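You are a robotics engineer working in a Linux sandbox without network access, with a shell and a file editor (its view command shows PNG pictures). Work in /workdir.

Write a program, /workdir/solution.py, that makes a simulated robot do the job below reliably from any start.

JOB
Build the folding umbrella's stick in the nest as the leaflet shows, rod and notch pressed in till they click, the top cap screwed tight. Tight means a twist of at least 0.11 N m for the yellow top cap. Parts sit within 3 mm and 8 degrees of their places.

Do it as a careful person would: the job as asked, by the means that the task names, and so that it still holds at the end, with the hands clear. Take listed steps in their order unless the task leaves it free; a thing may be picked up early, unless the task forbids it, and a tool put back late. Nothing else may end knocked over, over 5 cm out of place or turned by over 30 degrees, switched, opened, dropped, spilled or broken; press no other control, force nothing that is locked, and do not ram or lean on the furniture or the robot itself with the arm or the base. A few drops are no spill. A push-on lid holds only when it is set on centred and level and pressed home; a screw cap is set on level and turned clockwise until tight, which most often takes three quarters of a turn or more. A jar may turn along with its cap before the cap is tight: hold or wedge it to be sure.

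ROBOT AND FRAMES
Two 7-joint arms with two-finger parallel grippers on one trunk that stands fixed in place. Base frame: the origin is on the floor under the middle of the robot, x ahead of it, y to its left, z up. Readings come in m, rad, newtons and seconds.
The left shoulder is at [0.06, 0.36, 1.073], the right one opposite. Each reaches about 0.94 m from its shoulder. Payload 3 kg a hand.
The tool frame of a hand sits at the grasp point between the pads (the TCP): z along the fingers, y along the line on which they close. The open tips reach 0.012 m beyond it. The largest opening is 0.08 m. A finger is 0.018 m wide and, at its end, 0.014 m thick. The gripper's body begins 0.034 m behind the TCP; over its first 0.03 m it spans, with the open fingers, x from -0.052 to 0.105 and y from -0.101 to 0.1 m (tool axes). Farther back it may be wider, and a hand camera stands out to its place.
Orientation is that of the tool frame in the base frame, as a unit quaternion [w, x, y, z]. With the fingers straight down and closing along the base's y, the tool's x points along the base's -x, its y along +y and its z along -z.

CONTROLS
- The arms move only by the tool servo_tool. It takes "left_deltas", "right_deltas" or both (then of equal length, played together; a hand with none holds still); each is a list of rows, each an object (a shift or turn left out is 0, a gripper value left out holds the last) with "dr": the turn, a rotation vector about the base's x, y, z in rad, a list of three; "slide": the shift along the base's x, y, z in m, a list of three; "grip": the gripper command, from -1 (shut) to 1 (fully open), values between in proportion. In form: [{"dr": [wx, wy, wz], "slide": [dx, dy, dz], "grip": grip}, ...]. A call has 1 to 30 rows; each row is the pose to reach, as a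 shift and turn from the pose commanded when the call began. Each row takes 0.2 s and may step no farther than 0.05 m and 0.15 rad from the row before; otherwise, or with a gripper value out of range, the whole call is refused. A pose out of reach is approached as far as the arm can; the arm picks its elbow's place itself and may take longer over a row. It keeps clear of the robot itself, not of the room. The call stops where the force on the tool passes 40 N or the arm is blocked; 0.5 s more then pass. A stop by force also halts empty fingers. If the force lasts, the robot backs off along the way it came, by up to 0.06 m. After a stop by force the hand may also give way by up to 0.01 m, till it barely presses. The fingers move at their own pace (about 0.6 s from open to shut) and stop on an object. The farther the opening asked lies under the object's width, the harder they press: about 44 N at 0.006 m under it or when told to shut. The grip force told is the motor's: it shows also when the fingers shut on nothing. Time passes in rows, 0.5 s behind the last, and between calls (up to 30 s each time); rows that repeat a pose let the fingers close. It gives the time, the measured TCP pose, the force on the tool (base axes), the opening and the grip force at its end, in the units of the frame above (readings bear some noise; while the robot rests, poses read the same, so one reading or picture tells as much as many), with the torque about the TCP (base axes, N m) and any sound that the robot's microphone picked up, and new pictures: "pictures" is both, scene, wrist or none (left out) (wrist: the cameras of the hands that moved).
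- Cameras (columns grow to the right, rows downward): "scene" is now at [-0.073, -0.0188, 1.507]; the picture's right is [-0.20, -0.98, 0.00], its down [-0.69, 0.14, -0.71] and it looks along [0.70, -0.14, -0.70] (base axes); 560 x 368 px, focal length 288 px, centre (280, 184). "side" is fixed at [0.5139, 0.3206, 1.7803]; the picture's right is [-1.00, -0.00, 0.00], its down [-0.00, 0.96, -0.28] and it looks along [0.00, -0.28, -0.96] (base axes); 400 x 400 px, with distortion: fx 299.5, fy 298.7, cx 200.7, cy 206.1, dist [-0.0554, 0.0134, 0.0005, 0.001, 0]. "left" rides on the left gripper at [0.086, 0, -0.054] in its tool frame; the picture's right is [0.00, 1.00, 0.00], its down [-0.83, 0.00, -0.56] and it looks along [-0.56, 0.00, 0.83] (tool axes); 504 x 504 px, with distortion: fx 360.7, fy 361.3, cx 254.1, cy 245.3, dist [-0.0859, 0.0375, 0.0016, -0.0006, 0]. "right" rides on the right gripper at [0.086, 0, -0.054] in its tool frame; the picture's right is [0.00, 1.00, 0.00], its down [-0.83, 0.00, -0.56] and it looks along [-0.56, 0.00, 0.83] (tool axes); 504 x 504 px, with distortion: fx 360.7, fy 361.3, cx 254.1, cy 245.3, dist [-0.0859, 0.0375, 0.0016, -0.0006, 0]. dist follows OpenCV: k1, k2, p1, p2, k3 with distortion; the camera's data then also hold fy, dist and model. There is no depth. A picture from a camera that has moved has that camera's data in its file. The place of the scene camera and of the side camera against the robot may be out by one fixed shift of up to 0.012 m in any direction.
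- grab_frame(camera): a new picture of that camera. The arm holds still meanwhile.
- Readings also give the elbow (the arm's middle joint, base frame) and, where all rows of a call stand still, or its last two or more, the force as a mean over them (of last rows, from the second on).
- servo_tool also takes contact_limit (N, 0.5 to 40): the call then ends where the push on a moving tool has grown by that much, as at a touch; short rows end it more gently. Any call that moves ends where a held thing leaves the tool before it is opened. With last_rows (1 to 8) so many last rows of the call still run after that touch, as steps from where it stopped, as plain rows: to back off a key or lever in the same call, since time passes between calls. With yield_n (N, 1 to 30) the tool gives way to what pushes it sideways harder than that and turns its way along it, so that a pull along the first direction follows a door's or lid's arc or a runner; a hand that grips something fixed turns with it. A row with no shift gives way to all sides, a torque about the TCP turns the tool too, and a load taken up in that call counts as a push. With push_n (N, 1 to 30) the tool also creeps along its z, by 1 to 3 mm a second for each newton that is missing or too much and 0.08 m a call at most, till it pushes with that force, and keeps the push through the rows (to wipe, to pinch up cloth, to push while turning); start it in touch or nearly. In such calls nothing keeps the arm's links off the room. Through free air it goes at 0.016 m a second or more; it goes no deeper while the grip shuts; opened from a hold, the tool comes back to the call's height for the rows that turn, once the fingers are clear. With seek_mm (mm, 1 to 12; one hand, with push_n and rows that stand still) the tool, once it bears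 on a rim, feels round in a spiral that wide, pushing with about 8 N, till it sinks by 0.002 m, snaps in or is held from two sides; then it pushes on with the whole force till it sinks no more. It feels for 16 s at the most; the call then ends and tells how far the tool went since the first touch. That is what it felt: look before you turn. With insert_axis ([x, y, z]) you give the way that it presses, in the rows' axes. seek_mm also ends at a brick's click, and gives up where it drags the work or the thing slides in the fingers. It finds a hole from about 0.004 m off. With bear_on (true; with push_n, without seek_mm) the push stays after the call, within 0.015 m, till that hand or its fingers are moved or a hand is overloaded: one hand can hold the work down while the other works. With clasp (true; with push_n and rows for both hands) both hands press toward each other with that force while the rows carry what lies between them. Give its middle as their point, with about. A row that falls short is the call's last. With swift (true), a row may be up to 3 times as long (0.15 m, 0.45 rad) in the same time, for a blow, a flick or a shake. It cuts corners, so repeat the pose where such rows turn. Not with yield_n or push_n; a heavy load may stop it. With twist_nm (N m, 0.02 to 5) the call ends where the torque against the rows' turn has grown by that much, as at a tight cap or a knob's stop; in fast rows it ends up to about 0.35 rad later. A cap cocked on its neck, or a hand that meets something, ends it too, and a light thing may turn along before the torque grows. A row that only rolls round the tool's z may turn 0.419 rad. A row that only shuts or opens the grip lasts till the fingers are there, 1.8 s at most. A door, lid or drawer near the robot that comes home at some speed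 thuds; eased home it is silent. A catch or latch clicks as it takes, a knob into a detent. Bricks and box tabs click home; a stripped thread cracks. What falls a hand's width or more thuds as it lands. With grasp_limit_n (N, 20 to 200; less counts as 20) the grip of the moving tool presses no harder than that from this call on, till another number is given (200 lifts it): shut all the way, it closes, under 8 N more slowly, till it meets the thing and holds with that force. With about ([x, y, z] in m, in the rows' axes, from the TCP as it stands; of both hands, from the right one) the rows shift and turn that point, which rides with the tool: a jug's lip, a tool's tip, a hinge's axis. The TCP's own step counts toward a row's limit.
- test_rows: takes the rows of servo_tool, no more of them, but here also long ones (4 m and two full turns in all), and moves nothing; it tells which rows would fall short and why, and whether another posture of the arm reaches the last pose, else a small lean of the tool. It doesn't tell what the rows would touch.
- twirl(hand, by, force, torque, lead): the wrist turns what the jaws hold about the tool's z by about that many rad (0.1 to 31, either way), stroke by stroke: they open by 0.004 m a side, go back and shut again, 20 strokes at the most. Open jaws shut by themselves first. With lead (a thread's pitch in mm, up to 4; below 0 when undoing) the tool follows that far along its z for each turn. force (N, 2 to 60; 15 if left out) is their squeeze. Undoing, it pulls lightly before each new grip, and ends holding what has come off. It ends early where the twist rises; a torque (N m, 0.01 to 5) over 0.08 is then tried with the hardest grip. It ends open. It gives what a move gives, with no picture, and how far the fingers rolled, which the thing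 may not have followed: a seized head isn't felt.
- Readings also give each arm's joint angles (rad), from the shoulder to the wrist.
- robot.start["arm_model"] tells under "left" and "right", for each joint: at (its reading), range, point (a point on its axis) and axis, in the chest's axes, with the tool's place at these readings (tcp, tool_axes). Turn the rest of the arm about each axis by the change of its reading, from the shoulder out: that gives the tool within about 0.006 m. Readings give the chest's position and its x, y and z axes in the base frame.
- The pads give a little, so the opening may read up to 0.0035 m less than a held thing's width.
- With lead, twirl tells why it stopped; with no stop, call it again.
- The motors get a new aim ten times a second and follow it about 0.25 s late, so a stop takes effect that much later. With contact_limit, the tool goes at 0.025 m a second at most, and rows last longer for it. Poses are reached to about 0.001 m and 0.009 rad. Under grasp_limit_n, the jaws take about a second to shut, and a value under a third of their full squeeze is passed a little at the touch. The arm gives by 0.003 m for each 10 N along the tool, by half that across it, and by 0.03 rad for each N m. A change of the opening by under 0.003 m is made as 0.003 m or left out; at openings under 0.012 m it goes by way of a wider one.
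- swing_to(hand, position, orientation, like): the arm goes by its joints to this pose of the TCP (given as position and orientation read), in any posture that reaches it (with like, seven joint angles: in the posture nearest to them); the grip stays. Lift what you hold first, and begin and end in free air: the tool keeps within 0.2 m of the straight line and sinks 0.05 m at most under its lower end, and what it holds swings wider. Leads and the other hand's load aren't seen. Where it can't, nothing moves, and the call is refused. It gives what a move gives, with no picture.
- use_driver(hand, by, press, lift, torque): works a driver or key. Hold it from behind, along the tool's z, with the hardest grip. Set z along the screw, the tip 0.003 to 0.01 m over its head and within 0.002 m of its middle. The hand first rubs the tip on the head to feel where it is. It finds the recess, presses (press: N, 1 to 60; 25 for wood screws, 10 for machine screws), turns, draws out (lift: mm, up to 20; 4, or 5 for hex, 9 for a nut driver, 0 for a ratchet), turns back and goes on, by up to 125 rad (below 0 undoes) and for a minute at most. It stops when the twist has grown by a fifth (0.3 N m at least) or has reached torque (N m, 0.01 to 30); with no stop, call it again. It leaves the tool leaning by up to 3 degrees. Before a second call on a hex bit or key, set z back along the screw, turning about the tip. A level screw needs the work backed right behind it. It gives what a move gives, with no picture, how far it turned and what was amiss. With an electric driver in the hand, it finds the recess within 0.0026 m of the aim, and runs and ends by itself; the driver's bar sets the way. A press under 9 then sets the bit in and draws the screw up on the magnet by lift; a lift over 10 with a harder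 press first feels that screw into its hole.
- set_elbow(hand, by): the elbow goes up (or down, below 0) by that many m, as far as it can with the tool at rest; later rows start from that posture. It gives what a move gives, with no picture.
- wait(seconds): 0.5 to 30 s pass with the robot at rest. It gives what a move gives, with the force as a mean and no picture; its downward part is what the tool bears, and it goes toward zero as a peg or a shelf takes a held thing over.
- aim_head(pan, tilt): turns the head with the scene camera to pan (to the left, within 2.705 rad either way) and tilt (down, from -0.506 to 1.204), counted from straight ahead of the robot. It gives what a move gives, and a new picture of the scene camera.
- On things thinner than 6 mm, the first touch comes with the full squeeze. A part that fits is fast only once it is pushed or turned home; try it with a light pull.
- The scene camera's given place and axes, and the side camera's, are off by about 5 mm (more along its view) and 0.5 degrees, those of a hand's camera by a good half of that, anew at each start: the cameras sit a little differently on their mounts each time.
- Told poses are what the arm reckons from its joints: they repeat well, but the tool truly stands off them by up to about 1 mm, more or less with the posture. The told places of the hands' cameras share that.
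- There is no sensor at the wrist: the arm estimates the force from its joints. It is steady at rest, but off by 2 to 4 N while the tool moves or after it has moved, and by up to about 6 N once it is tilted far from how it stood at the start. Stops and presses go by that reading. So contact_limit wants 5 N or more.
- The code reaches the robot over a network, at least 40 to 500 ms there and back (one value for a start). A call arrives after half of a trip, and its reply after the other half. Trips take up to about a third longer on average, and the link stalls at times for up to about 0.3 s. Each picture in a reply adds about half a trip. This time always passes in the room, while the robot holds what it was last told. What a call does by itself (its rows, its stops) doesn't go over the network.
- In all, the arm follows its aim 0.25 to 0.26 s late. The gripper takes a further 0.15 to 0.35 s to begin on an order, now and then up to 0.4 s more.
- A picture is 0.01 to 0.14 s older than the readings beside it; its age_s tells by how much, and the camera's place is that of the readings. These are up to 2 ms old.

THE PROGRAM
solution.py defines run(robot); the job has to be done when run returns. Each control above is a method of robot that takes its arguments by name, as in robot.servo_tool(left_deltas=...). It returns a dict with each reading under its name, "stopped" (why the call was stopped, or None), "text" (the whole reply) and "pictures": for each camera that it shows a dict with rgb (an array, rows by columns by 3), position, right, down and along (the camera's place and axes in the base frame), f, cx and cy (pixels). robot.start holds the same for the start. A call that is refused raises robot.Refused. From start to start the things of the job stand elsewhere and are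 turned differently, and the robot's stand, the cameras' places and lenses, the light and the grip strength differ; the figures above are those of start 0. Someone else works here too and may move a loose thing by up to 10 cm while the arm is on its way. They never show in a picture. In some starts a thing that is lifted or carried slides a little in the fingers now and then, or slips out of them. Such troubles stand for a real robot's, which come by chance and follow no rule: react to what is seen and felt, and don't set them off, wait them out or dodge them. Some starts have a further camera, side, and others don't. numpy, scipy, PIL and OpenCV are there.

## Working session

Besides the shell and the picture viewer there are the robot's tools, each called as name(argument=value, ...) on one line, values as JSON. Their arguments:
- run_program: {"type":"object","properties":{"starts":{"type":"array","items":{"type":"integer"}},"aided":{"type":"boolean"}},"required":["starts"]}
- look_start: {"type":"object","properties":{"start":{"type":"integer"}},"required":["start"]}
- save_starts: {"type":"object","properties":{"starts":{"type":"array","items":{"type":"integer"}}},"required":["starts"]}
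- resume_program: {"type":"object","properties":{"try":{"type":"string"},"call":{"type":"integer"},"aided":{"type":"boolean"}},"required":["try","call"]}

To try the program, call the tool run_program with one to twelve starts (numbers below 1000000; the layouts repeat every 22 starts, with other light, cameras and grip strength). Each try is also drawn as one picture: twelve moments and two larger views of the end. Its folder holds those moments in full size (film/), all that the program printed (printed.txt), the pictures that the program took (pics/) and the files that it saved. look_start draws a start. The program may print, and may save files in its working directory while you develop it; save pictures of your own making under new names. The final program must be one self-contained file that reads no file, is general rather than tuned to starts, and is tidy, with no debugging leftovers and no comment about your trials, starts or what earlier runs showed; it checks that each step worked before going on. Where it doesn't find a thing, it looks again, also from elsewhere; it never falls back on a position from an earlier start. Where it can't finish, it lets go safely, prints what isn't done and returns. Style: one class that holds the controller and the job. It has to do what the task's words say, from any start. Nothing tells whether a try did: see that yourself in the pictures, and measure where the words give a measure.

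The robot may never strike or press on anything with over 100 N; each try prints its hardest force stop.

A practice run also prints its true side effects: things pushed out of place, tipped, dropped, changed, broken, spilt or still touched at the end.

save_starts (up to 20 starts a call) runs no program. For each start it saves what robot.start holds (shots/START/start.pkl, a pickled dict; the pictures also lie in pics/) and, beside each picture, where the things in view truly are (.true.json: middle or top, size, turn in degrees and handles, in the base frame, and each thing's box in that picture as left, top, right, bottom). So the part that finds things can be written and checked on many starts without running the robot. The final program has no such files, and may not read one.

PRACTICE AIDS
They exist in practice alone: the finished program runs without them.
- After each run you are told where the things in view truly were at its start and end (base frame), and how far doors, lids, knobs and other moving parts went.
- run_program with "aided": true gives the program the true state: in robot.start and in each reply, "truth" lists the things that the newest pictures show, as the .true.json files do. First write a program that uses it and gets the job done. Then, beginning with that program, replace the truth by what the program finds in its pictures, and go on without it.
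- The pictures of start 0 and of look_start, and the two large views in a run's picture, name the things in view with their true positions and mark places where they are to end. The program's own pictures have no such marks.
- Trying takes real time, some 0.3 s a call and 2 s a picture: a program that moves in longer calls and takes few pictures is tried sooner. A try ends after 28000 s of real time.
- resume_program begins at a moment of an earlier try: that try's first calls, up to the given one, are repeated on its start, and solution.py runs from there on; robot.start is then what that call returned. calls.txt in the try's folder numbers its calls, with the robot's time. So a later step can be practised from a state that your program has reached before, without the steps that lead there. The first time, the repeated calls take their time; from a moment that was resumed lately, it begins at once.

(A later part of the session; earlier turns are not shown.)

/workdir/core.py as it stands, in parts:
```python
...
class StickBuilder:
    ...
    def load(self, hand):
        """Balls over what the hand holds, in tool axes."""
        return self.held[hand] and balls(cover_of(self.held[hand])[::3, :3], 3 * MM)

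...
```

```bash
cd /workdir && cat src/12_shapes.py src/15_class.py; cat tools/st.py tools/carry2.py tools/dev.py tools/mk.sh tools/lg.sh
```

```text
def circle_marks(radius, z, x=0.0, y=0.0):
    """Points round a level circle, each with its step to the next."""
    count = int(np.clip(2 * np.pi * radius / (1.5 * MM), 12, 64))
    outward = radius * bearing((np.arange(count) + 0.5) * 2 * np.pi / count)
    return np.hstack([outward + [x, y, z], np.cross(Z, outward) * 2 * np.pi / count])


def line_marks(corners, step=2 * MM):
    """Points along a chain of straight edges, each with its step to the next."""
    marks = []
    for a, b in zip(corners, corners[1:]):
        count = int(np.ceil(np.linalg.norm(b - a) / step))
        along = np.tile((b - a) / count, (count, 1))
        marks.append(np.hstack([a + along * (np.arange(count)[:, None] + 0.5), along]))
    return np.vstack(marks)


def lathe(profile, x=0.0, y=0.0):
    """Points all over the solid that a profile (radius, height) sweeps round an upright axis."""
    closed = np.array([(0, profile[0][1]), *profile, (0, profile[-1][1])])
    dense = np.vstack([np.linspace(a, b, int(np.linalg.norm(b - a) / (4 * MM)) + 2)[1:]
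                       for a, b in zip(closed, closed[1:])])
    steps = np.minimum(4.5 * MM / np.maximum(dense[:, 0], MM), 0.53)
    return np.vstack([r * bearing(spaced(0, 2 * np.pi, step)[1:]) + [x, y, z] for (r, z), step in zip(dense, steps)])


def shape(profile=(), circles=(), lines=(), line_step=2, posts=(), cover=()):
    """A shape, all in mm: its profile (radius, height), further circles and straight edges to be
    seen, and posts (radius, height, x, y) and balls that belong to it."""
    profile = np.array(profile, float).reshape(-1, 2) * MM
    marks = [circle_marks(*circle) for circle in [*profile, *(np.array(c) * MM for c in circles)]]
    marks += [line_marks(np.array(corners) * MM, line_step * MM) for corners in lines]
    bands = np.array([(*a, *b) for a, b in zip(profile, profile[1:]) if b[1] > a[1]]).reshape(-1, 4)
    skins = [lathe([(r, 0), (r, z)], x, y) for r, z, x, y in np.reshape(posts, (-1, 4)) * MM]
    skins += [lathe(profile)] if len(profile) else []
    cover = np.vstack([np.reshape(cover, (-1, 4)) * MM] + [balls(skin, 0.0) for skin in skins])
    return Record(marks=np.vstack(marks), bands=bands, cover=cover, height=profile[:, 1].max(initial=0),
                  radius=profile[:, 0].max(initial=0))


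def rectangle(x, y):
    return [(x, y, 0), (-x, y, 0), (-x, -y, 0), (x, -y, 0), (x, y, 0)]


def slab(x, y):
    """Small balls over a level rectangle."""
    return balls(np.column_stack(grid(spaced(1 - x, x - 1, 4.5), spaced(1 - y, y - 1, 4.5), [-0.7])), 1.0)


def a_frame():
    """Balls over the leaflet's stand: small ones at its near end, large ones farther along."""
    cover = []
    for ys, step in (([-207], 8), (spaced(-190, 190, 25), 22)):
        for z in spaced(0, 265, step):
            xs = spaced(-96.5 + 150.5 * z / 265, 96.5 - 40 * z / 265, step)
            cover.append(balls(np.column_stack(grid(xs if step < 10 else xs[[0, -1]], ys, [z])), step))
    return np.vstack(cover)


SHAPES = {
    "handle": shape([(15, 0), (16, 1.3), (16, 44.8), (15.2, 46)], [(5, 46)]),
    "rod": shape([(3.5, 0), (3.5, 120)]),
    "silver tube": shape([(6.7, 0), (6.7, 7), (5, 7), (5, 104)], [(3.9, 0), (3.9, 104)]),
    "black tube": shape([(8.7, 0), (8.7, 7.3), (6.6, 7.3), (6.6, 110)], [(5.5, 0), (5.5, 110)]),
    "runner": shape([(10.4, 0), (10.4, 26.2), (15.5, 26.2), (15.5, 36)], [(7, 0), (7, 36)]),
    "notch": shape([(9.8, 0), (9.8, 10), (15.5, 10), (15.5, 18), (2.5, 18), (2.5, 30)], [(7, 0)]),
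    "rosette": shape([(18.6, 0), (18.6, 4)], [(3.9, 0), (3.9, 4)]),
    "cap": shape([(12.4, 0), (12.4, 10.8), (9.6, 15.3)], [(3, 0)]),
    "nest": shape([(23.5, 0), (23.5, 14)], [(17, 13.4)], [rectangle(45, 55)], 4, cover=slab(45, 55)),
    "board": shape([], [(23, 5.5, -38, 90), (17, 5.5, -38, 90), (10.5, 22, 40, 90)], [rectangle(75, 125)], 6,
                   [(23, 6, -38, 90), (10.5, 22, 40, 90), (6, 8, -38, 30), (6, 14, -38, -30), (6, 13, -38, -90),
                    (6, 10, 40, -90)], slab(75, 125)),
    "leaflet": shape(lines=[[(-96.5, 0, 0), (-96.5, -210, 0), (54, -210, 265), (54, 0, 265)],
                            [(-96.5, -210, 0), (96.5, -210, 0)]], line_step=8, cover=a_frame()),
    "pads": shape(lines=[[(x, side * y, z) for x, y, z in edge] for side in (1, -1)
                         for edge in ([(8.8, 41, 8.8), (8.8, 49, 8.8)], [(8.8, 49.6, 8), (8.8, 49.6, -5.5)],
                                      [(8, 49, -6.3), (-8, 49, -6.3)], [(-8.8, 41, -6.3), (-8.8, 48, -6.3)])],
                  line_step=0.7),
}


def body(name, p, axis=Z, R=None):
    """A shape at a pose: p is the middle of its foot, and the z of R is its axis."""
    R = axes_from(axis, Y if abs(axis[1]) < 0.9 else X) if R is None else R
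    return Record(name=name, shape=SHAPES[name], p=np.array(p, float), R=R)


def carried(thing, p, R):
    """The body, given in a frame that stands at p, R, in the frame round it."""
    return body(thing.name, p + R @ thing.p, R=R @ thing.R)


def seen_from(thing, p, R):
    """The body in the frame that stands at p, R."""
    return body(thing.name, (thing.p - p) @ R, R=R.T @ thing.R)


def on_axis(thing, share):
    """The point at that share of the body's height."""
    return thing.p + share * thing.shape.height * thing.R[:, 2]


def flipped(thing):
    return body(thing.name, on_axis(thing, 1), -thing.R[:, 2])


def cover_of(thing):
    """The balls that cover a body."""
    return balls(thing.shape.cover[:, :3] @ thing.R.T + thing.p, thing.shape.cover[:, 3])


def freedom(slides=(), turns=()):
    """Ways in which a pose may be off, as rows of shift and turn of one standard deviation."""
    return np.array([(*v, 0, 0, 0) for v in slides] + [(0, 0, 0, *v) for v in turns]).reshape(-1, 6)


# Ranges of redness, blueness and lightness, counted from those of the bench's wood.
COLOURS = {"wood": [(-0.1, 0.12), (-0.2, 0.16), (-1.0, 0.6)],
           "yellow": [(-0.2, 0.3), (-3.0, -0.3), (-1.8, 0.6)],
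           "blue": [(-2.0, -0.4), (0.52, 3.0), (-1.8, 0.6)],
           "grey": [(-0.3, -0.14), (0.2, 0.44), (-1.0, 0.33)],
           "slate": [(-0.45, -0.29), (0.28, 0.5), (-0.8, 0.2)],
           "white": [(-0.3, -0.12), (0.16, 0.38), (0.25, 1.2)],
           "black": [(-0.25, 0.1), (0.02, 0.4), (-3.0, -0.7)]}
WORK_AREA = (0.42, 1.08), (-0.56, 0.45)
LONG = ("rod", "silver tube", "black tube")
REVERSIBLE = ("rod", "rosette")
BOARD_TOP, NEST_TOP = 12 * MM, 18 * MM
ON_BOARD = {"rod": MM * np.array([40, 90, 0]), "silver tube": MM * np.array([40, 30, 0]),
            "black tube": MM * np.array([40, -30, 0]), "rosette": MM * np.array([-38, -30, 10])}


def part(onto, seat, width, grips, colour="new", core=3.5, span=9, hole=0, clicks=False, let_go=None):
    """A part, all in mm.

    It goes onto another one, with its foot at seat over the nest's plate, and is let go there or at
    let_go. It is held where it has that width, at one of the heights in grips. Seen from any side, its
    colour covers the radius core and ends within span. A blind hole is in its top (1) or foot (-1).
    """
    return Record(onto=onto, seat=seat * MM, let_go=(let_go or seat) * MM, width=width * MM, clicks=clicks,
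                  grips=np.array(grips) * MM, colour=colour, core=core * MM, span=span * MM, hole=hole)


PARTS = {
    "handle": part("nest", 0, 32, (30, 35, 39, 43), "yellow", 15, 32, hole=1),
    "rod": part("handle", 24, 7, (92, 100, 108, 114, 75, 60), clicks=True),
    "silver tube": part("rod", 46, 10, (76, 84, 92, 98, 60, 44, 28, 18)),
    "black tube": part("silver tube", 53, 13.2, (82, 90, 98, 104, 65, 48, 31, 18)),
    "runner": part("black tube", 60, 31, (31, 34), "blue", 11, 27, let_go=100),
    "notch": part("black tube", 153, 31, (14, 17, 11), "grey", 10, 22, clicks=True),
    "rosette": part("notch", 171, 37.2, (2, 5, 8, 9.5), "white", 14, 21),
    "cap": part("notch", 178.2, 24.8, (9.5, 12, 7, 14, 4), "yellow", 9, 16, hole=-1),
}


def stack(names):
    """The shape of the nest with these parts in their places."""
    layers = [(SHAPES["nest"], 0.0)] + [(SHAPES[name], PARTS[name].seat) for name in names]
    return Record(marks=np.vstack([form.marks + [0, 0, z, 0, 0, 0] for form, z in layers]),
                  bands=np.vstack([form.bands + [0, z, 0, z] for form, z in layers]),
                  height=max(form.height + z for form, z in layers), radius=SHAPES["nest"].radius)


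SHAPES.update({count: stack(list(PARTS)[:count]) for count in range(len(PARTS) + 1)})


class StickBuilder:
    """The controller of both arms, and the job. A step that doesn't work out raises a RuntimeError."""

    def __init__(self, robot):
        self.robot = robot
        self.troubles = RuntimeError, ValueError, LookupError, robot.Refused
        self.state = dict(robot.start)
        self.arms = {hand: self.read_arm_model(hand) for hand in OTHER}
        for hand, arm in self.arms.items():
            aside = np.array([[0.44, 0.42 * SIDE[hand], 1.10]])
            arm.rest = self.solve(hand, aside, axes_from(-Z, bearing(2.2))[None])[0][0]
        self.bench = SAFE_HEIGHT
        self.clutter = np.array([[0.0, 0.0, -1.0, 0.0]])
        self.bare_wood = np.zeros((0, 3))
        self.first_views = []
        self.bodies = {}
        self.done = []
        self.clicked = False
        self.held = {hand: None for hand in OTHER}
        self.random = np.random.default_rng(0)

    # ---------------------------------------------------------------- readings

    def call(self, control, **arguments):
        reply = getattr(self.robot, control)(**arguments)
        self.state.update(reply)
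        self.clicked |= "snap" in reply["text"]
        return reply

    def pose(self, hand):
        w, x, y, z = self.state[hand + "_orientation"]
        return np.array(self.state[hand + "_position"]), Rotation.from_quat([x, y, z, w]).as_matrix()

    def joints(self, hand):
        return np.array(self.state[hand + "_joint angles"])

    def opening(self, hand):
        return self.state[hand + "_opening"]

    def force(self, hand):
        return np.array(self.state[hand + "_ft_force"])
import sys,pickle,glob,time; sys.path.insert(0,'/workdir'); sys.path.insert(0,'/workdir/tools')
from core import *
np.set_printoptions(suppress=True,linewidth=200,precision=3)
def restore(path):
    d=pickle.load(open(glob.glob('/workdir/runs/'+path)[0],'rb')); b=StickBuilder.__new__(StickBuilder); vars(b).update(d)
    for k,v in b.bodies.items(): v.shape=SHAPES[k]
    for a in b.arms.values(): a.trail=getattr(a,'trail',[])
    return b

import json
from PIL import Image
def views_from(b,run,num,openings):
    pics={}
    for h in OTHER:
        f=glob.glob(f'/workdir/runs/{run}*/pics/{num:03d}_{h}.json')
        if not f: continue
        d={k:(np.array(v) if isinstance(v,list) else v) for k,v in json.load(open(f[0])).items()}; d['rgb']=np.array(Image.open(f[0][:-4]+'png').convert('RGB')); pics[h]=d
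        R=axes_from(d['along'],d['down'])@b.arms[h].eye_axes.T; x,y,z,w=Rotation.from_matrix(R).as_quat()
        b.state.update({h+'_position':d['position']-R@b.arms[h].eye,h+'_orientation':[w,x,y,z],h+'_opening':openings[h]})
    return [b.view(h,d) for h,d in pics.items()]
def draw(b,v,things,c,mm=36,size=450,offset=None):
    v=Record(**vars(v))
    if offset is not None: v.offset=offset
    u=b.project(v,np.array(c)); s=size/2/(mm/1000/((c-v.p)@v.R[:,2])*v.focal[0])
    M=np.array([[s,0,size/2-s*u[0]],[0,s,size/2-s*u[1]]])
    im=cv2.warpAffine((255*(v.rgb/255)**.7).astype(np.uint8),M,(size,size),flags=cv2.INTER_CUBIC)
    for t in things:
        _,px,_,_=b.outline(v,t,[o for o in things if o is not t])
        for x in px@M[:,:2].T+M[:,2]: cv2.circle(im,(int(x[0]*16),int(x[1]*16)),14,(255,0,0),-1,cv2.LINE_AA,4)
    return im
from mont import mont
def shot(path):
    f=glob.glob('/workdir/runs/'+path)[0]; d=pickle.load(open(f,'rb')); import os
    st=sorted(glob.glob(os.path.dirname(f)+'/state_*')); st=[s for s in st if int(s.split('state_')[1][:3])<=int(f.split('shot_')[1][:3])][-1:] or st[:1]
    b=restore(st[0].split('/runs/')[1]); b.state.update(d['state']); b.arms=d['arms']; b.bench=d['bench']; b.bodies=d['bodies']; b.held=d['held']; b.T=d['T']
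    for v in [*b.bodies.values(),*b.held.values()]:
        if v: v.shape=SHAPES[v.name]
    return b,[b.view(h,{**p,'rgb':cv2.imdecode(p['rgb'],1)}) for h,p in d['pics'].items()]

def views(run,pat,lo=0,hi=999):
    out=[]
    for f in sorted(glob.glob(f'/workdir/runs/{run}/{pat}')):
        if lo<=int(f.split('shot_')[1][:3])<=hi:
            b,vs=shot(f.split('/runs/')[1]); out+=vs
    return b,out
def firsts(b,run):
    b.first_views=pickle.load(open(glob.glob(f'/workdir/runs/{run}/state_*_handle.pkl')[0],'rb'))['first_views']
    for v in b.first_views: v.rgb=v.rgb.astype(np.float32)
import sys; sys.path.insert(0,'/workdir/tools')
from carry import *
import st
_r=st.restore
def restore(path):
    b=_r(path)
    return b
def prep(f):
    try:
        d=pickle.load(open(f,'rb')); S=sorted(glob.glob(os.path.dirname(f)+'/state_*')); S=[s for s in S if int(s.split('state_')[1][:3])<=int(f.split('shot_')[1][:3])][-1:] or S[:1]
        b=restore(S[0].split('/runs/')[1]); b.state.update(d['state']); b.arms=d['arms']; b.bench=d['bench']; b.bodies=d['bodies']; b.held=d['held']; b.first_views=[]
        for v in [*b.bodies.values(),*b.held.values()]:
            if v: v.shape=SHAPES[v.name]
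        name=next(n for n in PARTS if n not in b.done)
        if name not in b.bodies or name in ('rod','silver tube','black tube') or (name=='cap' and b.threaded(b.bodies[name])): return None
        b.random=np.random.default_rng(0)
        plan=b.choose_plan(name,0); h=plan.hand
        put_arm(b,OTHER[h],b.arms[OTHER[h]].rest,.08); put_arm(b,h,plan.pick.before,PARTS[name].width)
        b.bodies.pop(name); b.held[h]=plan.held; b.arms[h].trail=[]
        return f[14:-14],name,b,plan
    except Exception as e: print(f,repr(e))
if __name__=='__main__':
    fs=sorted(sum([glob.glob(f'/workdir/runs/{r}/shot_*_reach_for.pkl') for r in ('026_*','030_*','031_*','032_*','039_*','044_*','058_*')],[]))
    R=[r for r in mp.Pool(2).map(prep,fs,1) if r]; pickle.dump(R,open('/workdir/carry_cases.pkl','wb')); print(len(R))


import pickle, time, traceback
_LOG = open('log.txt', 'w')
np.set_printoptions(suppress=True, linewidth=220, precision=2)
_NAMES = {'handle': 'yellow handle', 'runner': 'blue runner', 'notch': 'grey notch', 'cap': 'yellow top cap', 'rod': 'thin inner rod', 'silver tube': 'silver tube', 'black tube': 'black tube', 'rosette': 'white rosette', 'nest': 'handle nest', 'board': 'stick parts board', 'leaflet': 'stick leaflet'}
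def log(*a):
    print(*[np.round(x, 2) if isinstance(x, (np.ndarray, float)) else x for x in a], file=_LOG, flush=True)

class Dev(StickBuilder):
    ncall = 0; depth = 0; nshot = 0; T = {}; stack = []; t0 = time.time()
    def say(self, *a): log(f"{self.ncall:3d} {self.state['time_s']:5.0f} " + '  ' * len(self.stack), *a)
    def call(self, control, **k):
        self.ncall += 1
        r = super().call(control, **k)
        for t in r.get('truth') or []: self.T[t['name']] = t
        heard = [l for l in r['text'].split('\n') if 'heard' in l]
        if r['stopped'] or heard or control == 'twirl' or k.get('contact_limit') or k.get('twist_nm'):
            h = k.get('hand') or ('left' if 'left_deltas' in k else 'right')
            self.say('.', control, h, r['stopped'], heard, self.pose(h)[0] * 1000, 'F', self.force(h), 'open', self.opening(h) * 1000)
            if control == 'twirl' or k.get('twist_nm'): self.say('   ', [l for l in r['text'].split('\n') if 'roll' in l or 'strok' in l or 'twist' in l], 'q7', self.joints(h)[6], 'T', r[h + '_ft_torque'][2], r[OTHER[h] + '_ft_torque'][2], [(n[:3], self.T[_NAMES[n]]['centre'][2], self.T[_NAMES[n]].get('yaw')) for n in ('cap', 'notch') if _NAMES[n] in self.T])
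        return r
    def truth(self, thing):
        t = self.T.get(_NAMES.get(thing.name))
        return '' if not t or thing.name not in PARTS else f"err {(on_axis(thing, .5) - t['centre']) * 1000} true tilt {t['tilt']}"
    def tell(self, t): return f"{t.name} {t.p * 1000} tilt {np.degrees(angle_between(t.R[:, 2], Z)):.1f} s {getattr(t, 'support', 0):.2f} lead {getattr(t, 'lead', 0):.2f} {self.truth(t)}"
    def fit(self, thing, views, ways, slack=0.0, others=(), zoom=0.0):
        r = super().fit(thing, views, ways, slack, others, zoom)
        if self.stack and self.stack[-1] not in ('learn_bench', 'inspect', 'locate', 'candidates', 'recognise'):
            self.say('fit', self.tell(r), 'moved', (r.p - thing.p) * 1000, 'off', np.ravel(r.offsets))
            self.dump(r, views, others)
        return r
    def dump(self, r, views, others):
        ims = []
        for v, off in zip(views, r.offsets):
            v = Record(**vars(v)); v.offset = off
            c = on_axis(r, .5); u = self.project(v, c); mm = max(30, r.shape.height * 620)
            s = 150 / (mm / 1000 / max((c - v.p) @ v.R[:, 2], .02) * v.focal[0])
            M = np.array([[s, 0, 150 - s * u[0]], [0, s, 150 - s * u[1]]])
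            im = cv2.warpAffine((255 * (v.rgb / 255) ** .8).astype(np.uint8), M, (300, 300), flags=cv2.INTER_CUBIC)
            for x in self.outline(v, r, others)[1] @ M[:, :2].T + M[:, 2]: cv2.circle(im, (int(x[0] * 16), int(x[1] * 16)), 10, (255, 0, 0), -1, cv2.LINE_AA, 4)
            cv2.putText(im, f"{self.ncall} {self.stack[-1][:7]} {r.name} {v.hand[0]} {r.support:.2f}", (3, 14), 0, .45, (0, 255, 0), 1)
            ims.append(im)
        self.nshot += 1
        cv2.imwrite(f"fit_{self.ncall:03d}_{self.nshot:03d}.jpg", np.hstack(ims)[:, :, ::-1])
    def photograph(self, *hands):
        views = super().photograph(*hands)
        strip = lambda v: v and Record(**{a: b for a, b in vars(v).items() if a != 'shape'})
        pics = {h: {**self.state['pictures'][h], 'rgb': cv2.imencode('.jpg', np.asarray(self.state['pictures'][h]['rgb']), [1, 97])[1]} for h in hands if h in self.state['pictures']}
        pickle.dump(dict(pics=pics, state={k: v for k, v in self.state.items() if k not in ('pictures', 'arm_model')}, bodies={k: strip(v) for k, v in self.bodies.items()}, held={k: strip(v) for k, v in self.held.items()}, T=self.T, arms=self.arms, bench=self.bench),
                    open(f"shot_{self.ncall:03d}_{self.stack[-1]}.pkl", 'wb'))
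        return views
    def save(self, tag):
        d = {k: v for k, v in vars(self).items() if k not in ('robot', 'troubles')}
        d['first_views'] = [Record(**{**vars(v), 'slopes': None, 'masks': {}, 'rgb': v.rgb.astype(np.float16)}) for v in self.first_views] if tag == 'handle' else []
        d['state'] = {k: v for k, v in self.state.items() if k != 'pictures'}
        d['bodies'] = {k: Record(**{a: b for a, b in vars(v).items() if a != 'shape'}) for k, v in self.bodies.items()}
        d['held'] = {k: v and Record(**{a: b for a, b in vars(v).items() if a != 'shape'}) for k, v in self.held.items()}
        pickle.dump(d, open(f'state_{self.ncall:03d}_{tag}.pkl', 'wb'))

def _wrap(name):
    f = getattr(StickBuilder, name)
    def g(self, *a, **k):
        words = [x for x in a if isinstance(x, str)]
        if name in ('add', 'screw_cap'): self.say('=====', name, *words, f'real {time.time() - self.t0:.0f}s'); self.save((words or ['screw'])[0].split()[0])
        elif name not in ('measure', 'choose_plan', 'lower', 'press', 'watch', 'inspect', 'candidates', 'recognise', 'locate'): self.say(name, *words)
        self.stack.append(name); t0 = time.time()
        try: r = f(self, *a, **k)
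        except Exception as e:
            if not getattr(e, 'told', 0): self.say('TROUBLE', e, '' if type(e) is RuntimeError else traceback.format_exc()); e.told = 1
            raise
        finally: self.stack.pop()
        if name == 'inspect': self.say('inspect', r and self.tell(r))
        if name == 'candidates' and r and (self.stack[-1:] == ['learn_bench'] or a[1] == next(n for n in PARTS if n not in self.done)): self.say('candidates', *[self.tell(t) for t in r])
        if name == 'choose_plan': self.say('plan', r.hand, 'stick' if r.to_stick else 'STAGE', f"cost {r.cost:.2f} ({r.pick.cost:.2f},{r.put.cost:.2f}) lean {np.degrees(np.arctan2(r.held.R[0, 2], -r.held.R[2, 2])):.0f} foot", r.held.p * 1000, 'to', r.put.p * 1000, f"tilt {np.degrees(angle_between((r.put.R @ r.held.R)[:, 2], Z)):.0f} {time.time() - t0:.0f}s")
        if name in ('lower', 'press', 'watch', ): self.say(name, r, *([self.in_hand(a[0]).p * 1000, 'F', self.force(a[0]), self.truth(self.in_hand(a[0]))] if name != 'watch' else [self.pose(a[0])[0] * 1000]))
        return r
    setattr(Dev, name, g)
for _n in 'learn_bench candidates recognise inspect locate choose_plan pick put_down insert watch measure line_up lower press confirm add empty_hands set_aside turn_tight screw_cap reach_for let_go overview overview_again'.split():
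    if hasattr(StickBuilder, _n): _wrap(_n)

DROP = []
def _insert(self, plan, f=Dev.insert):
    name = self.held[plan.hand].name
    if name in DROP:
        DROP.remove(name); p = self.pose(plan.hand)[0]
        rng = np.random.default_rng(int(time.time())); self.shift(plan.hand, (self.mouth(name) - p) * [1, 1, 0] * rng.uniform(.2, .6) + rng.uniform(.02, .06) * Z, np.append(rng.normal(0, .08, 2), 0)); self.set_fingers(plan.hand, .02 + PARTS[name].width); self.set_fingers(plan.hand, 0); self.say('DROPPED', name); self.check_hold(plan.hand)
    return f(self, plan)
Dev.insert = _insert
def run(robot):
    b = Dev(robot)
    for t in robot.start.get('truth') or []: b.T[t['name']] = t
    import cProfile, pstats; pr = cProfile.Profile(); pr.enable()
    try: b.build()
    except Exception: log(traceback.format_exc()); print(traceback.format_exc()[-600:])
    pr.disable(); pstats.Stats(pr, stream=open('prof.txt', 'w')).sort_stats('cumtime').print_stats(60)
    b.save('end'); log('end', b.done, f'real {time.time() - b.t0:.0f}s')
cd /workdir && cat src/00_head.py src/10_helpers.py src/12_shapes.py src/1[5-9]*.py src/[2-8]*.py > core.py && cat core.py "$@" > solution.py
# usage: lg.sh RUN [from-pattern] ; compact log
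f=$(ls -d /workdir/runs/$1* | head -1)/log.txt
sed -n "/${2:-.}/,\$p" $f | sed 's/ lead 0.00//; s/true tilt//; s/servo_tool //; s/None \[\] //; s/np\.//g; s/   */ /g; s/\[ /[/g; s/ \]/]/g' | cut -c1-${3:-170}
```

```bash
cd /workdir && sh tools/mk.sh tools/dev.py && cat src/60_look.py && ls runs | tail -14
```

```text
    # ---------------------------------------------------------------- looking round

    def overview(self, stray=0.0):
        """Views of the work area from above, with the cameras up to stray from their usual places."""
        views = []
        for hand, places in OVERVIEW.items():
            self.park(OTHER[hand])
            self.set_fingers(hand, WIDE_OPEN)
            for x, y in places:
                eye = np.array([x, y, 1.14]) + self.random.uniform(-stray, stray, 3) * [1, 1, 0]
                target = np.array([0.7, 0.85 * eye[1], 0.72])
                if self.aim_camera(hand, eye + np.outer([0, 0.04], Z - X), target, np.array([0.0, 2.0])):
                    views += self.photograph(hand)
        return views

    def overview_again(self):
        """Views from the places of the first ones."""
        views = []
        for first in self.first_views:
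            self.park(OTHER[first.hand])
            self.set_fingers(first.hand, WIDE_OPEN)
            self.travel(first.hand, first.posture)
            views += self.photograph(first.hand)
        return views

    def learn_bench(self):
        """Finds the nest, the board, the leaflet, the parts and whatever else stands on the bench."""
        for hand in OTHER:
            self.glide(hand, self.pose(hand)[0] * [1, 1, 0] + (SAFE_HEIGHT + 0.1) * Z, step=0.04)
        for stray in (0.0, 0.05, 0.08):
            self.bench = SAFE_HEIGHT
            views = self.overview(stray)
            for hand in OTHER:
                own = [view for view in views if view.hand == hand]
                self.calibrate(hand, own)
                self.learn_wood(hand, own)
            self.bench = 0.7
            nest = self.find_nest(views)
            self.bench = nest.p[2] - NEST_TOP
            board = self.find_board(views)
            if nest.support > 0.45 and board and board.support > 0.45:
                break
        else:
            self.bench = SAFE_HEIGHT
            raise RuntimeError("the nest and the board of parts were not found")
        self.bench = board.p[2] - BOARD_TOP
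        nest.p[2] = self.bench + NEST_TOP
        self.bodies = {"nest": nest, "board": board, "leaflet": self.find_leaflet(views)}
        self.place_parts(views, list(PARTS))
        self.map_clutter(views)
        self.first_views = views

    def on_board(self, name):
        board = self.bodies["board"]
        return body(name, board.p + board.R @ ON_BOARD[name])

    def place_parts(self, views, names):
        """Notes roughly where these parts are."""
        for name in names:
            for thing in [self.on_board(name)] if name in ON_BOARD else self.candidates(views, name)[:1]:
                self.bodies[name] = thing

    def candidates(self, views, name, hints=()):
        """Rough poses of what may be the part, the likeliest first. Hints are poses that it may well have."""
        taken = [on_axis(thing, 0.5) for key, thing in self.bodies.items() if key != name and key in PARTS]

        def free(thing):
            return all(np.linalg.norm(on_axis(thing, 0.5) - middle) > 0.02 for middle in taken)

        below = SHAPES[name].height * (1.0 if name in LONG else 0.5) * Z
        guesses = [(score, body(name, place - below)) for score, place in self.blobs(views, name)]
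        guesses = [(score, guess) for score, guess in guesses if free(guess)]
        guesses = [(score, guess) for score, guess in guesses[:3] if score > guesses[0][0] - 0.15]
        for slope in (0.0, 0.12, 0.3, 0.55, 0.8, 1.05) if name in LONG else ():
            guesses += [(score, self.settled(guess, 10 * MM)) for score, guess in self.streaks(views, name, slope)[:2]]
        found = [(score, self.recognise(guess, views, 5)) for score, guess in guesses]
        found = [(thing.support + score * (0.4 if name in LONG else 1.0), self.settled(thing, 8 * MM))
                 for score, thing in found if thing and thing.support > 0.3 * (name in LONG)]
        for hint in hints:
            thing = self.recognise(hint, views, 5)
            found.append((0.25 + thing.support if thing else 0.0, hint))
        best = []
        for _, thing in sorted(found, key=lambda entry: -entry[0]):
            if free(thing) or any(thing is hint for hint in hints):
                best.append(thing)
                taken.append(on_axis(thing, 0.5))
        return best

    def settled(self, thing, reach):
        """The body put down on the bench, the board or the nest, where it seems that near to resting there."""
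        form, axis = thing.shape, thing.R[:, 2]
        if thing.name in LONG and abs(axis[2]) < 0.07:
            axis = unit(unit(axis * [1, 1, 0]) * form.height + (PARTS[thing.name].width / 2 - form.radius) * Z)
            vars(thing).update(vars(body(thing.name, on_axis(thing, 0.5) - form.height / 2 * axis, axis)))
        cover, ground = cover_of(thing)[:, :3], self.bench
        for plate, half in (self.bodies["board"], (0.07, 0.12)), (self.bodies["nest"], (0.04, 0.05)):
            ground = np.where(np.all(np.abs((cover - plate.p) @ plate.R)[:, :2] < half, 1), plate.p[2], ground)
        gap = np.min(cover[:, 2] - ground)
        thing.p = thing.p - gap * (-8 * MM < gap < reach) * Z
        return thing

    def map_clutter(self, views):
        """Notes where the bench is bare, and where other things may stand behind the nest."""
        step = 0.008
        ground, wood = self.colour_map(views, "wood", self.bench, step, 0.1)
        inside = cv2.distanceTransform(np.pad(wood > 0.45, 1).astype(np.uint8), cv2.DIST_L2, 5)[1:-1, 1:-1]
        self.bare_wood = ground[inside * step > 0.04]
        ground = ground[(ground[..., 0] > self.bodies["nest"].p[0] + 0.08) & (wood < 0.3)]
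        columns = ground[:, None] + np.outer(np.arange(0.002, 0.13, step), Z)
        solid = np.cumprod(self.colour_share(views, "wood", columns, 0.1) < 0.15, 1).sum(1)
        tops = columns[np.arange(len(columns)), solid - 1][solid > 0]
        for name in self.bodies.keys() & PARTS.keys():
            tops = tops[np.linalg.norm((tops - on_axis(self.bodies[name], 0.5))[:, :2], axis=1) > PARTS[name].span]
        self.clutter = np.vstack([self.clutter[:1], balls(tops, step / 2)])

    @staticmethod
    def sight_price(eyes, target, world):
        """From 0 to 1: how nearly the line from each eye to the target is blocked."""
        way = unit(eyes - target)
        offsets = world[:, :3] - target
        along = np.clip(way @ offsets.T, 0.03, np.linalg.norm(eyes - target, axis=1)[:, None])
        squared = np.sum(offsets ** 2, 1) - 2 * along * (way @ offsets.T) + along ** 2
        return np.clip(1 - (np.sqrt(np.maximum(squared, 0)) - world[:, 3]).min(1) / 0.012, 0, 1)

    def close_up(self, thing, earlier):
        """A view of a part from near by: first toward an end, then from other sides than before."""
        name, centre = thing.name, on_axis(thing, 0.5)
        azimuth, elevation, distance = grid(np.arange(12) * np.pi / 6, np.radians([40, 52, 64]), [0.18, 0.25])
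        ways = bearing(azimuth, elevation)
        eyes = centre + ways * distance[:, None]
        price = 10 * distance + np.abs(elevation - 0.8) + 3 * self.sight_price(eyes, centre, self.world(without=[name]))
        price += 0 if earlier else 2 * np.maximum(0, 0.65 - np.abs(ways @ thing.R[:, 2]))
        for view in earlier:
            price += 4 * np.maximum(0, 1 - angle_between(ways, view.p - centre) / 1.2)
        for hand in sorted(OTHER, key=lambda hand: -SIDE[hand] * centre[1]):
            self.park(OTHER[hand])
            if self.aim_camera(hand, eyes, centre, price):
                return self.photograph(hand)[0]
        raise RuntimeError(f"no camera gets near the {name}")

    def inspect(self, guess):
        """The exact pose of a part that is thought to lie so, or None where it isn't there."""
        name, views = guess.name, []
        while len(views) < 4:
            views.append(self.close_up(guess, views))
            if name not in LONG and not len(self.grazing_planes(views[-1], name, on_axis(guess, 0.5))):
                return None
            thing = len(views) > 1 and self.recognise(guess, views)
            if thing and thing.support > max(0.33, self.covered_support(thing, views)):
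                plain = thing.R[2, 2] > 0.98 and thing.lead > 0.1
                if plain or len(views) == 4 or (len(views) == 3 and thing.lead > 0.06):
                    return self.settled(thing, 3 * MM)
        return None

    def covered_support(self, thing, views):
        """For a tube on the stick, how well the thinner part that it would cover explains the views."""
        onto = PARTS[thing.name].onto
        if thing.name in LONG and onto in LONG and onto in self.done and self.threaded(thing):
            return self.fit(self.bodies[onto], views, freedom(1.5 * MM * np.eye(3), [0.02 * X, 0.02 * Y]), 1.0).support
        return 0.0

    def search(self, name):
        """Places where a part may be: first where it was last seen, then from new looks at the bench."""
        if name in self.bodies:
            yield self.bodies[name]
        self.bodies.pop(name, None)
        views = self.overview_again()
        board = self.find_board(views)
        if board and board.support > 0.45:
            self.bodies["board"] = body("board", board.p * [1, 1, 0] + (self.bench + BOARD_TOP) * Z, R=board.R)
        self.place_parts(views, [other for other in PARTS if other != name and other not in self.done])
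        hints = [self.seated(name)] + [self.on_board(name) for _ in ON_BOARD.keys() & {name}]
        hints += [body(name, self.mouth(name) - 8 * MM * Z)] if name == "runner" else []
        yield from self.candidates(views, name, hints)
        if name not in LONG:
            self.bodies.pop(name, None)
            yield from self.candidates(self.overview(0.08), name)

    def locate(self, name):
        """Measures where a part lies."""
        for guess in self.search(name):
            self.bodies[name] = guess
            thing = self.inspect(guess)
            if thing:
                self.bodies[name] = thing
                return
        self.bodies.pop(name, None)
        raise RuntimeError(f"the {name} was not found")
057_start48
058_start46
059_start44
059_start500
059_start516
059_start525
059_start530
059_start56
059_start57
059_start58
059_start59
059_start591
059_start60
059_start68
```

run_program(starts=[59], aided=true)

```text
start 59: the program ran to its end; ended at 1140 s after 550 calls; force stops 0; side effects: none; picture: runs/060_start59/film.png
truly, at the start (base frame, m): yellow handle middle [0.626, -0.292, 0.755], turned -13.0 degrees; silver tube middle [0.692, -0.155, 0.784], turned -91.0 degrees; black tube middle [0.691, -0.215, 0.787], turned -91.0 degrees; blue runner middle [0.698, -0.38, 0.738], turned 68.0 degrees; white rosette middle [0.613, -0.214, 0.744], turned -91.0 degrees; thin inner rod middle [0.693, -0.095, 0.792], turned -91.0 degrees; grey notch middle [0.743, -0.145, 0.736], turned 7.0 degrees; yellow top cap middle [0.691, -0.036, 0.731], turned -153.0 degrees; handle nest middle [0.67, 0.03, 0.736], turned -90.0 degrees; stick leaflet middle [0.652, 0.366, 0.853], turned -91.0 degrees; stretcher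 middle [0.778, 0.189, 0.721], turned to 0.0 degrees (shut 0.0, open 165.0); stretcher middle [0.796, 0.185, 0.721], turned to 0.0 degrees (shut 0.0, open 165.0); stretcher middle [0.812, 0.181, 0.721], turned to 0.0 degrees (shut 0.0, open 165.0); stretcher middle [0.83, 0.189, 0.721], turned to 0.0 degrees (shut 0.0, open 165.0); stick parts board middle [0.652, -0.184, 0.737], turned -91.0 degrees; stretcher middle [0.846, 0.185, 0.721], turned to 0.0 degrees (shut 0.0, open 165.0)
truly, at the end (base frame, m): yellow handle middle [0.669, 0.03, 0.761], turned 7.0 degrees; silver tube middle [0.669, 0.03, 0.836], turned -75.0 degrees; black tube middle [0.669, 0.03, 0.846], turned -75.0 degrees; blue runner middle [0.669, 0.03, 0.816], turned 91.0 degrees; white rosette middle [0.669, 0.03, 0.911], turned -150.0 degrees; grey notch middle [0.669, 0.03, 0.906], turned 83.0 degrees; yellow top cap middle [0.551, 0.062, 0.729], turned -48.0 degrees; stick leaflet middle [0.652, 0.366, 0.853], turned -91.0 degrees
truly, parts that move: stretcher turns from 0 (shut) to 165 (open) degrees: 0 at the start, 0 to 0 on the way, 0 at the end; stretcher turns from 0 (shut) to 165 (open) degrees: 0 at the start, 0 to 0 on the way, 0 at the end; stretcher turns from 0 (shut) to 165 (open) degrees: 0 at the start, 0 to 0 on the way, 0 at the end; stretcher turns from 0 (shut) to 165 (open) degrees: 0 at the start, 0 to 0 on the way, 0 at the end; stretcher turns from 0 (shut) to 165 (open) degrees: 0 at the start, 0 to 0 on the way, 0 at the end; stretcher turns from 0 (shut) to 165 (open) degrees: 0 at the start, 0 to 0 on the way, 0 at the end; handle of the blue end nippers turns from 0 (shut) to 15 (open) degrees: 15 at the start, 15 to 15 on the way, 15 at the end; spare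 end of the long tie wire turns from -130 (shut) to 130 (open) degrees: 0 at the start, 0 to 0 on the way, 0 at the end
Trying again: the cap is no longer where it was.
Giving up: the cap could not be put on. Not done: cap.
```

```bash
cd /workdir && sh tools/lg.sh 060_start59 '===== add cap' 200 | head -150
```

```text
245 475 ===== add cap real 415s
260 509 inspect cap [691.57 -42.59 737.13] tilt 129.1 s 0.58 lead 0.23 err [0.21 -0.66 1.31] 130
260 509 plan right STAGE cost 9.70 (1.03,0.27) lean -135 foot [2.83 0. 0.67] to [548. -5.28 737.87] tilt 105 5s
260 509 pick cap
260 509 reach_for cap
267 530 fit cap [691.62 -41.74 737.07] tilt 129.1 s 0.55 err [0.26 0.19 1.25] 130 moved [0.05 0.86 -0.05] off [0. 0.]
269 534 . right [691.9 -39.4 738.2] F [1.8 -2.2 0.1] open 34.7
271 538 put_down
284 559 . right stopped in row 27 (right hand): the force on the tool changed by as much as was asked; the commanded pose now lies on the row's line, as far along as the tool got [] [548.2 -5.5 737.6]
284 559 let_go right
298 590 inspect cap [549.22 15.66 735.66] tilt 178.4 s 0.61 lead 0.24 err [0.32 -0.53 -0.99] 180
298 590 plan left STAGE cost 11.05 (0.29,0.21) lean 165 foot [-1.04 0. -0.36] to [545.18 -4.88 737.72] tilt 120 6s
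298 590 pick cap
298 590 reach_for cap
302 606 fit cap [549.62 14.38 735.61] tilt 178.4 s 0.54 err [0.71 -1.81 -1.04] 180 moved [0.4 -1.28 -0.05] off [0. 0.]
304 609 . left [549.2 15.3 735.8] F [0.3 1. -2.1] open 35.0
306 613 put_down
314 628 . left [545.2 -5.2 737.2] F [-1. 1. -0.3] open 24.1
314 628 let_go left
324 650 inspect cap [554.13 9.82 735.58] tilt 178.9 s 0.57 lead 0.20 err [0.22 -0.28 -1.07] 180
324 650 plan left STAGE cost 11.05 (0.29,0.21) lean 165 foot [-1.04 0. -0.36] to [545.18 -4.88 737.72] tilt 120 6s
324 650 pick cap
324 650 reach_for cap
330 668 fit cap [555.21 8.64 735.56] tilt 178.9 s 0.53 err [1.3 -1.47 -1.09] 180 moved [1.08 -1.19 -0.02] off [0. 0.]
332 672 . left [554.6 9. 735.5] F [-0.9 2.9 -0.1] open 34.3
334 675 put_down
344 693 . left [545. -4.5 736.8] F [0.2 1.6 -2.1] open 24.1
344 693 let_go left
354 716 inspect cap [553.01 10.29 735.6] tilt 178.8 s 0.58 lead 0.21 err [0.12 0.17 -1.05] 180
354 716 plan left STAGE cost 11.05 (0.28,0.21) lean 165 foot [-1.04 0. -0.36] to [545.18 -4.88 737.72] tilt 120 9s
354 716 pick cap
354 716 reach_for cap
360 736 fit cap [554.14 9.09 735.64] tilt 178.8 s 0.51 err [1.25 -1.03 -1.01] 180 moved [1.13 -1.2 0.04] off [0. 0.]
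362 740 . left [553.5 9.5 735.] F [0.5 -0.8 0.] open 34.3
364 743 put_down
375 762 . left [545.2 -4.6 736.3] F [-1. 1.1 -1.] open 24.5
375 762 let_go left
385 783 inspect cap [553.28 10.05 735.57] tilt 179.0 s 0.59 lead 0.21 err [-0.61 -0.04 -1.08] 180
385 783 plan left STAGE cost 11.04 (0.28,0.21) lean 165 foot [-1.04 0. -0.36] to [545.18 -4.88 737.72] tilt 120 5s
385 783 pick cap
385 783 reach_for cap
390 798 fit cap [554.84 9.12 735.62] tilt 179.0 s 0.53 err [0.95 -0.97 -1.03] 180 moved [1.57 -0.93 0.05] off [0. 0.]
392 802 . left [554.4 9.6 735.] F [-0.2 0.1 0.] open 34.3
394 806 put_down
402 821 . left [545.1 -4.5 737.3] F [0.1 0.5 -1.9] open 24.1
402 821 let_go left
412 842 inspect cap [553.55 10.58 735.58] tilt 178.9 s 0.58 lead 0.21 err [-0.33 0.49 -1.06] 180
412 842 plan left STAGE cost 11.04 (0.28,0.21) lean 165 foot [-1.04 0. -0.36] to [545.18 -4.88 737.72] tilt 120 4s
412 842 pick cap
412 842 reach_for cap
417 857 fit cap [554.96 9.56 735.6] tilt 178.9 s 0.52 err [1.08 -0.53 -1.04] 180 moved [1.42 -1.02 0.02] off [0. 0.]
419 861 . left [553.8 9.8 735.1] F [-1.8 0.6 -2.1] open 35.0
421 864 put_down
429 880 . left [545.2 -5.3 737.5] F [-1.2 1. -1.6] open 24.1
429 880 let_go left
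443 906 inspect cap [553.67 9.11 735.67] tilt 178.4 s 0.59 lead 0.23 err [-0.17 -0.04 -0.97] 180
443 906 plan left STAGE cost 11.04 (0.28,0.21) lean 165 foot [-1.04 0. -0.36] to [545.18 -4.88 737.72] tilt 120 4s
443 906 pick cap
445 917 reach_for cap
450 924 fit cap [554.8 8.28 735.63] tilt 178.4 s 0.52 err [0.95 -0.88 -1.01] 180 moved [1.12 -0.84 -0.04] off [0. 0.]
452 928 . left [555. 8.8 734.7] F [0.1 -0.4 -2.3] open 35.4
454 931 put_down
463 947 . left [544.6 -5. 737.3] F [-1.9 1.3 -0.3] open 24.1
463 947 let_go left
473 970 inspect cap [552.9 10.54 735.58] tilt 178.9 s 0.58 lead 0.21 err [0. 0.44 -1.06] 180
473 970 plan left STAGE cost 11.05 (0.28,0.21) lean 165 foot [-1.04 0. -0.36] to [545.18 -4.88 737.72] tilt 120 6s
473 970 pick cap
473 970 reach_for cap
478 987 fit cap [554.32 9.43 735.62] tilt 178.9 s 0.54 err [1.42 -0.67 -1.03] 180 moved [1.42 -1.11 0.03] off [0. 0.]
480 991 . left [553.6 9.8 735.2] F [0.6 0.3 -1.2] open 35.4
482 994 put_down
491 1010 . left [544.8 -5.3 737.5] F [-1.8 1.1 -2.3] open 24.1
491 1010 let_go left
506 1039 inspect cap [553.91 9.79 735.67] tilt 178.4 s 0.57 lead 0.23 err [0.09 -0.33 -0.98] 180
506 1039 plan left STAGE cost 11.04 (0.28,0.21) lean 165 foot [-1.04 0. -0.36] to [545.18 -4.88 737.72] tilt 120 6s
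506 1039 pick cap
508 1052 reach_for cap
513 1059 fit cap [555.14 9.25 735.63] tilt 178.4 s 0.53 err [1.32 -0.87 -1.02] 180 moved [1.24 -0.54 -0.04] off [0. 0.]
515 1063 . left [555. 10.4 734.8] F [-1.1 0.7 -0.3] open 35.4
517 1066 put_down
525 1082 . left [545.1 -4.9 737.5] F [-1.8 -1.6 -2.6] open 24.5
525 1082 let_go left
539 1112 inspect cap [554.15 9.61 735.66] tilt 178.4 s 0.57 lead 0.22 err [0.28 -0.55 -0.98] 180
539 1112 plan left STAGE cost 11.05 (0.28,0.21) lean 165 foot [-1.04 0. -0.36] to [545.18 -4.88 737.72] tilt 120 7s
539 1112 pick cap
541 1125 reach_for cap
546 1133 fit cap [553.45 10.6 735.61] tilt 178.4 s 0.07 err [2.59 -51.57 -1.03] 180 moved [-0.7 0.99 -0.05] off [0. 0.]
546 1133 TROUBLE the cap is no longer where it was 
546 1133 empty_hands
546 1133 TROUBLE the cap could not be put on 
546 1133 empty_hands
end ['handle', 'rod', 'silver tube', 'black tube', 'runner', 'notch', 'rosette'] real 920s
```

```bash
cd /workdir && python3 - <<'E'
import glob,json
for s in range(22):
    T={}
    for f in glob.glob(f'shots/{s}/**/*.true.json',recursive=True):
        d=json.load(open(f)); d=d if isinstance(d,list) else d.get('things',d)
        for t in d: T[t['name']]=t
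    print(s,[(n.split()[-1],T[n].get('tilt')) for n in ('yellow handle','blue runner','grey notch','yellow top cap') if n in T])
E
grep -h -A40 '===== add cap' runs/*/log.txt | grep -E 'inspect cap|plan ' | awk '{$1="";$2="";print}' | grep -B1 -A1 STAGE | cut -c1-150 | head -120
```

```text
0 [('handle', 0), ('runner', 0), ('notch', 0), ('cap', 0)]
1 [('handle', 0), ('runner', 78), ('notch', 0), ('cap', 0)]
2 [('handle', 90), ('runner', 0), ('notch', 0), ('cap', 0)]
3 [('handle', 0), ('runner', 0), ('notch', 138), ('cap', 41)]
4 [('handle', 0), ('runner', 78), ('notch', 138), ('cap', 0)]
5 [('handle', 90), ('runner', 0), ('notch', 0), ('cap', 0)]
6 [('handle', 0), ('runner', 0), ('notch', 180), ('cap', 0)]
7 [('handle', 0), ('runner', 0), ('notch', 5), ('cap', 0)]
8 [('handle', 0), ('runner', 0), ('notch', 0), ('cap', 0)]
9 [('handle', 60), ('runner', 0), ('notch', 0), ('cap', 0)]
10 [('handle', 0), ('runner', 0), ('notch', 0), ('cap', 0)]
11 [('handle', 0), ('runner', 0), ('notch', 0), ('cap', 0)]
12 [('handle', 0), ('runner', 0), ('notch', 5), ('cap', 0)]
13 [('handle', 0), ('runner', 0), ('notch', 0), ('cap', 0)]
14 [('handle', 0), ('runner', 0), ('notch', 5), ('cap', 42)]
15 [('handle', 0), ('runner', 0), ('notch', 4), ('cap', 130)]
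16 [('handle', 0), ('runner', 0), ('notch', 0), ('cap', 0)]
17 [('handle', 0), ('runner', 0), ('notch', 0), ('cap', 0)]
18 [('handle', 0), ('runner', 0), ('notch', 0), ('cap', 0)]
19 [('handle', 90), ('runner', 78), ('notch', 5), ('cap', 0)]
20 [('handle', 90), ('runner', 0), ('notch', 0), ('cap', 0)]
21 [('handle', 0), ('runner', 0), ('notch', 0), ('cap', 0)]
  inspect cap [852.91 -19.7 719.96] tilt 0.7 s 0.63 lead 0.29 err [-0.08 -0.6 0.36] true tilt 0
  plan right STAGE cost 2.96 (1.40,0.16) lean 30 foot [-7. 0. 15.62] to [ 636.88 -177.52 737.85] tilt 0 8s
  inspect cap [ 635.38 -175.45 719.98] tilt 0.8 s 0.65 lead 0.23 err [-0.52 0.49 0.38] true tilt 0
--
  inspect cap [691.5 -42.75 739.13] tilt 135.2 s 0.47 lead 0.10 err [-0.19 -0.88 2.17] true tilt 130
  plan left STAGE cost 11.74 (3.12,0.23) lean -135 foot [2.83 0. 0.67] to [532. -2. 738.53] tilt 105 4s
  inspect cap [531.67 3.36 732.84] tilt 88.9 s 0.46 lead 0.14 err [0.65 0.96 0. ] true tilt 90
--
  inspect cap [ 768.21 -173.02 719.89] tilt 0.8 s 0.56 lead 0.21 err [ 0.24 -0.13 0.29] true tilt 0
  plan right STAGE cost 1.10 (0.27,0.14) lean 0 foot [ 0. 0. 13.] to [ 636. -176. 733.73] tilt 0 12s
  inspect cap [ 637.25 -174.78 719.96] tilt 1.1 s 0.61 lead 0.25 err [0.17 0.08 0.35] true tilt 0
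--
  inspect cap [691.57 -42.59 737.13] tilt 129.1 s 0.58 lead 0.23 err [ 0.21 -0.66 1.31] true tilt 130
  plan right STAGE cost 9.70 (1.03,0.27) lean -135 foot [2.83 0. 0.67] to [548. -5.28 737.87] tilt 105 5s
  inspect cap [549.22 15.66 735.66] tilt 178.4 s 0.61 lead 0.24 err [ 0.32 -0.53 -0.99] true tilt 180
  plan left STAGE cost 11.05 (0.29,0.21) lean 165 foot [-1.04 0. -0.36] to [545.18 -4.88 737.72] tilt 120 6s
  inspect cap [554.13 9.82 735.58] tilt 178.9 s 0.57 lead 0.20 err [ 0.22 -0.28 -1.07] true tilt 180
  plan left STAGE cost 11.05 (0.29,0.21) lean 165 foot [-1.04 0. -0.36] to [545.18 -4.88 737.72] tilt 120 6s
  inspect cap [553.01 10.29 735.6 ] tilt 178.8 s 0.58 lead 0.21 err [ 0.12 0.17 -1.05] true tilt 180
  plan left STAGE cost 11.05 (0.28,0.21) lean 165 foot [-1.04 0. -0.36] to [545.18 -4.88 737.72] tilt 120 9s
  inspect cap [553.28 10.05 735.57] tilt 179.0 s 0.59 lead 0.21 err [-0.61 -0.04 -1.08] true tilt 180
  plan left STAGE cost 11.04 (0.28,0.21) lean 165 foot [-1.04 0. -0.36] to [545.18 -4.88 737.72] tilt 120 5s
```

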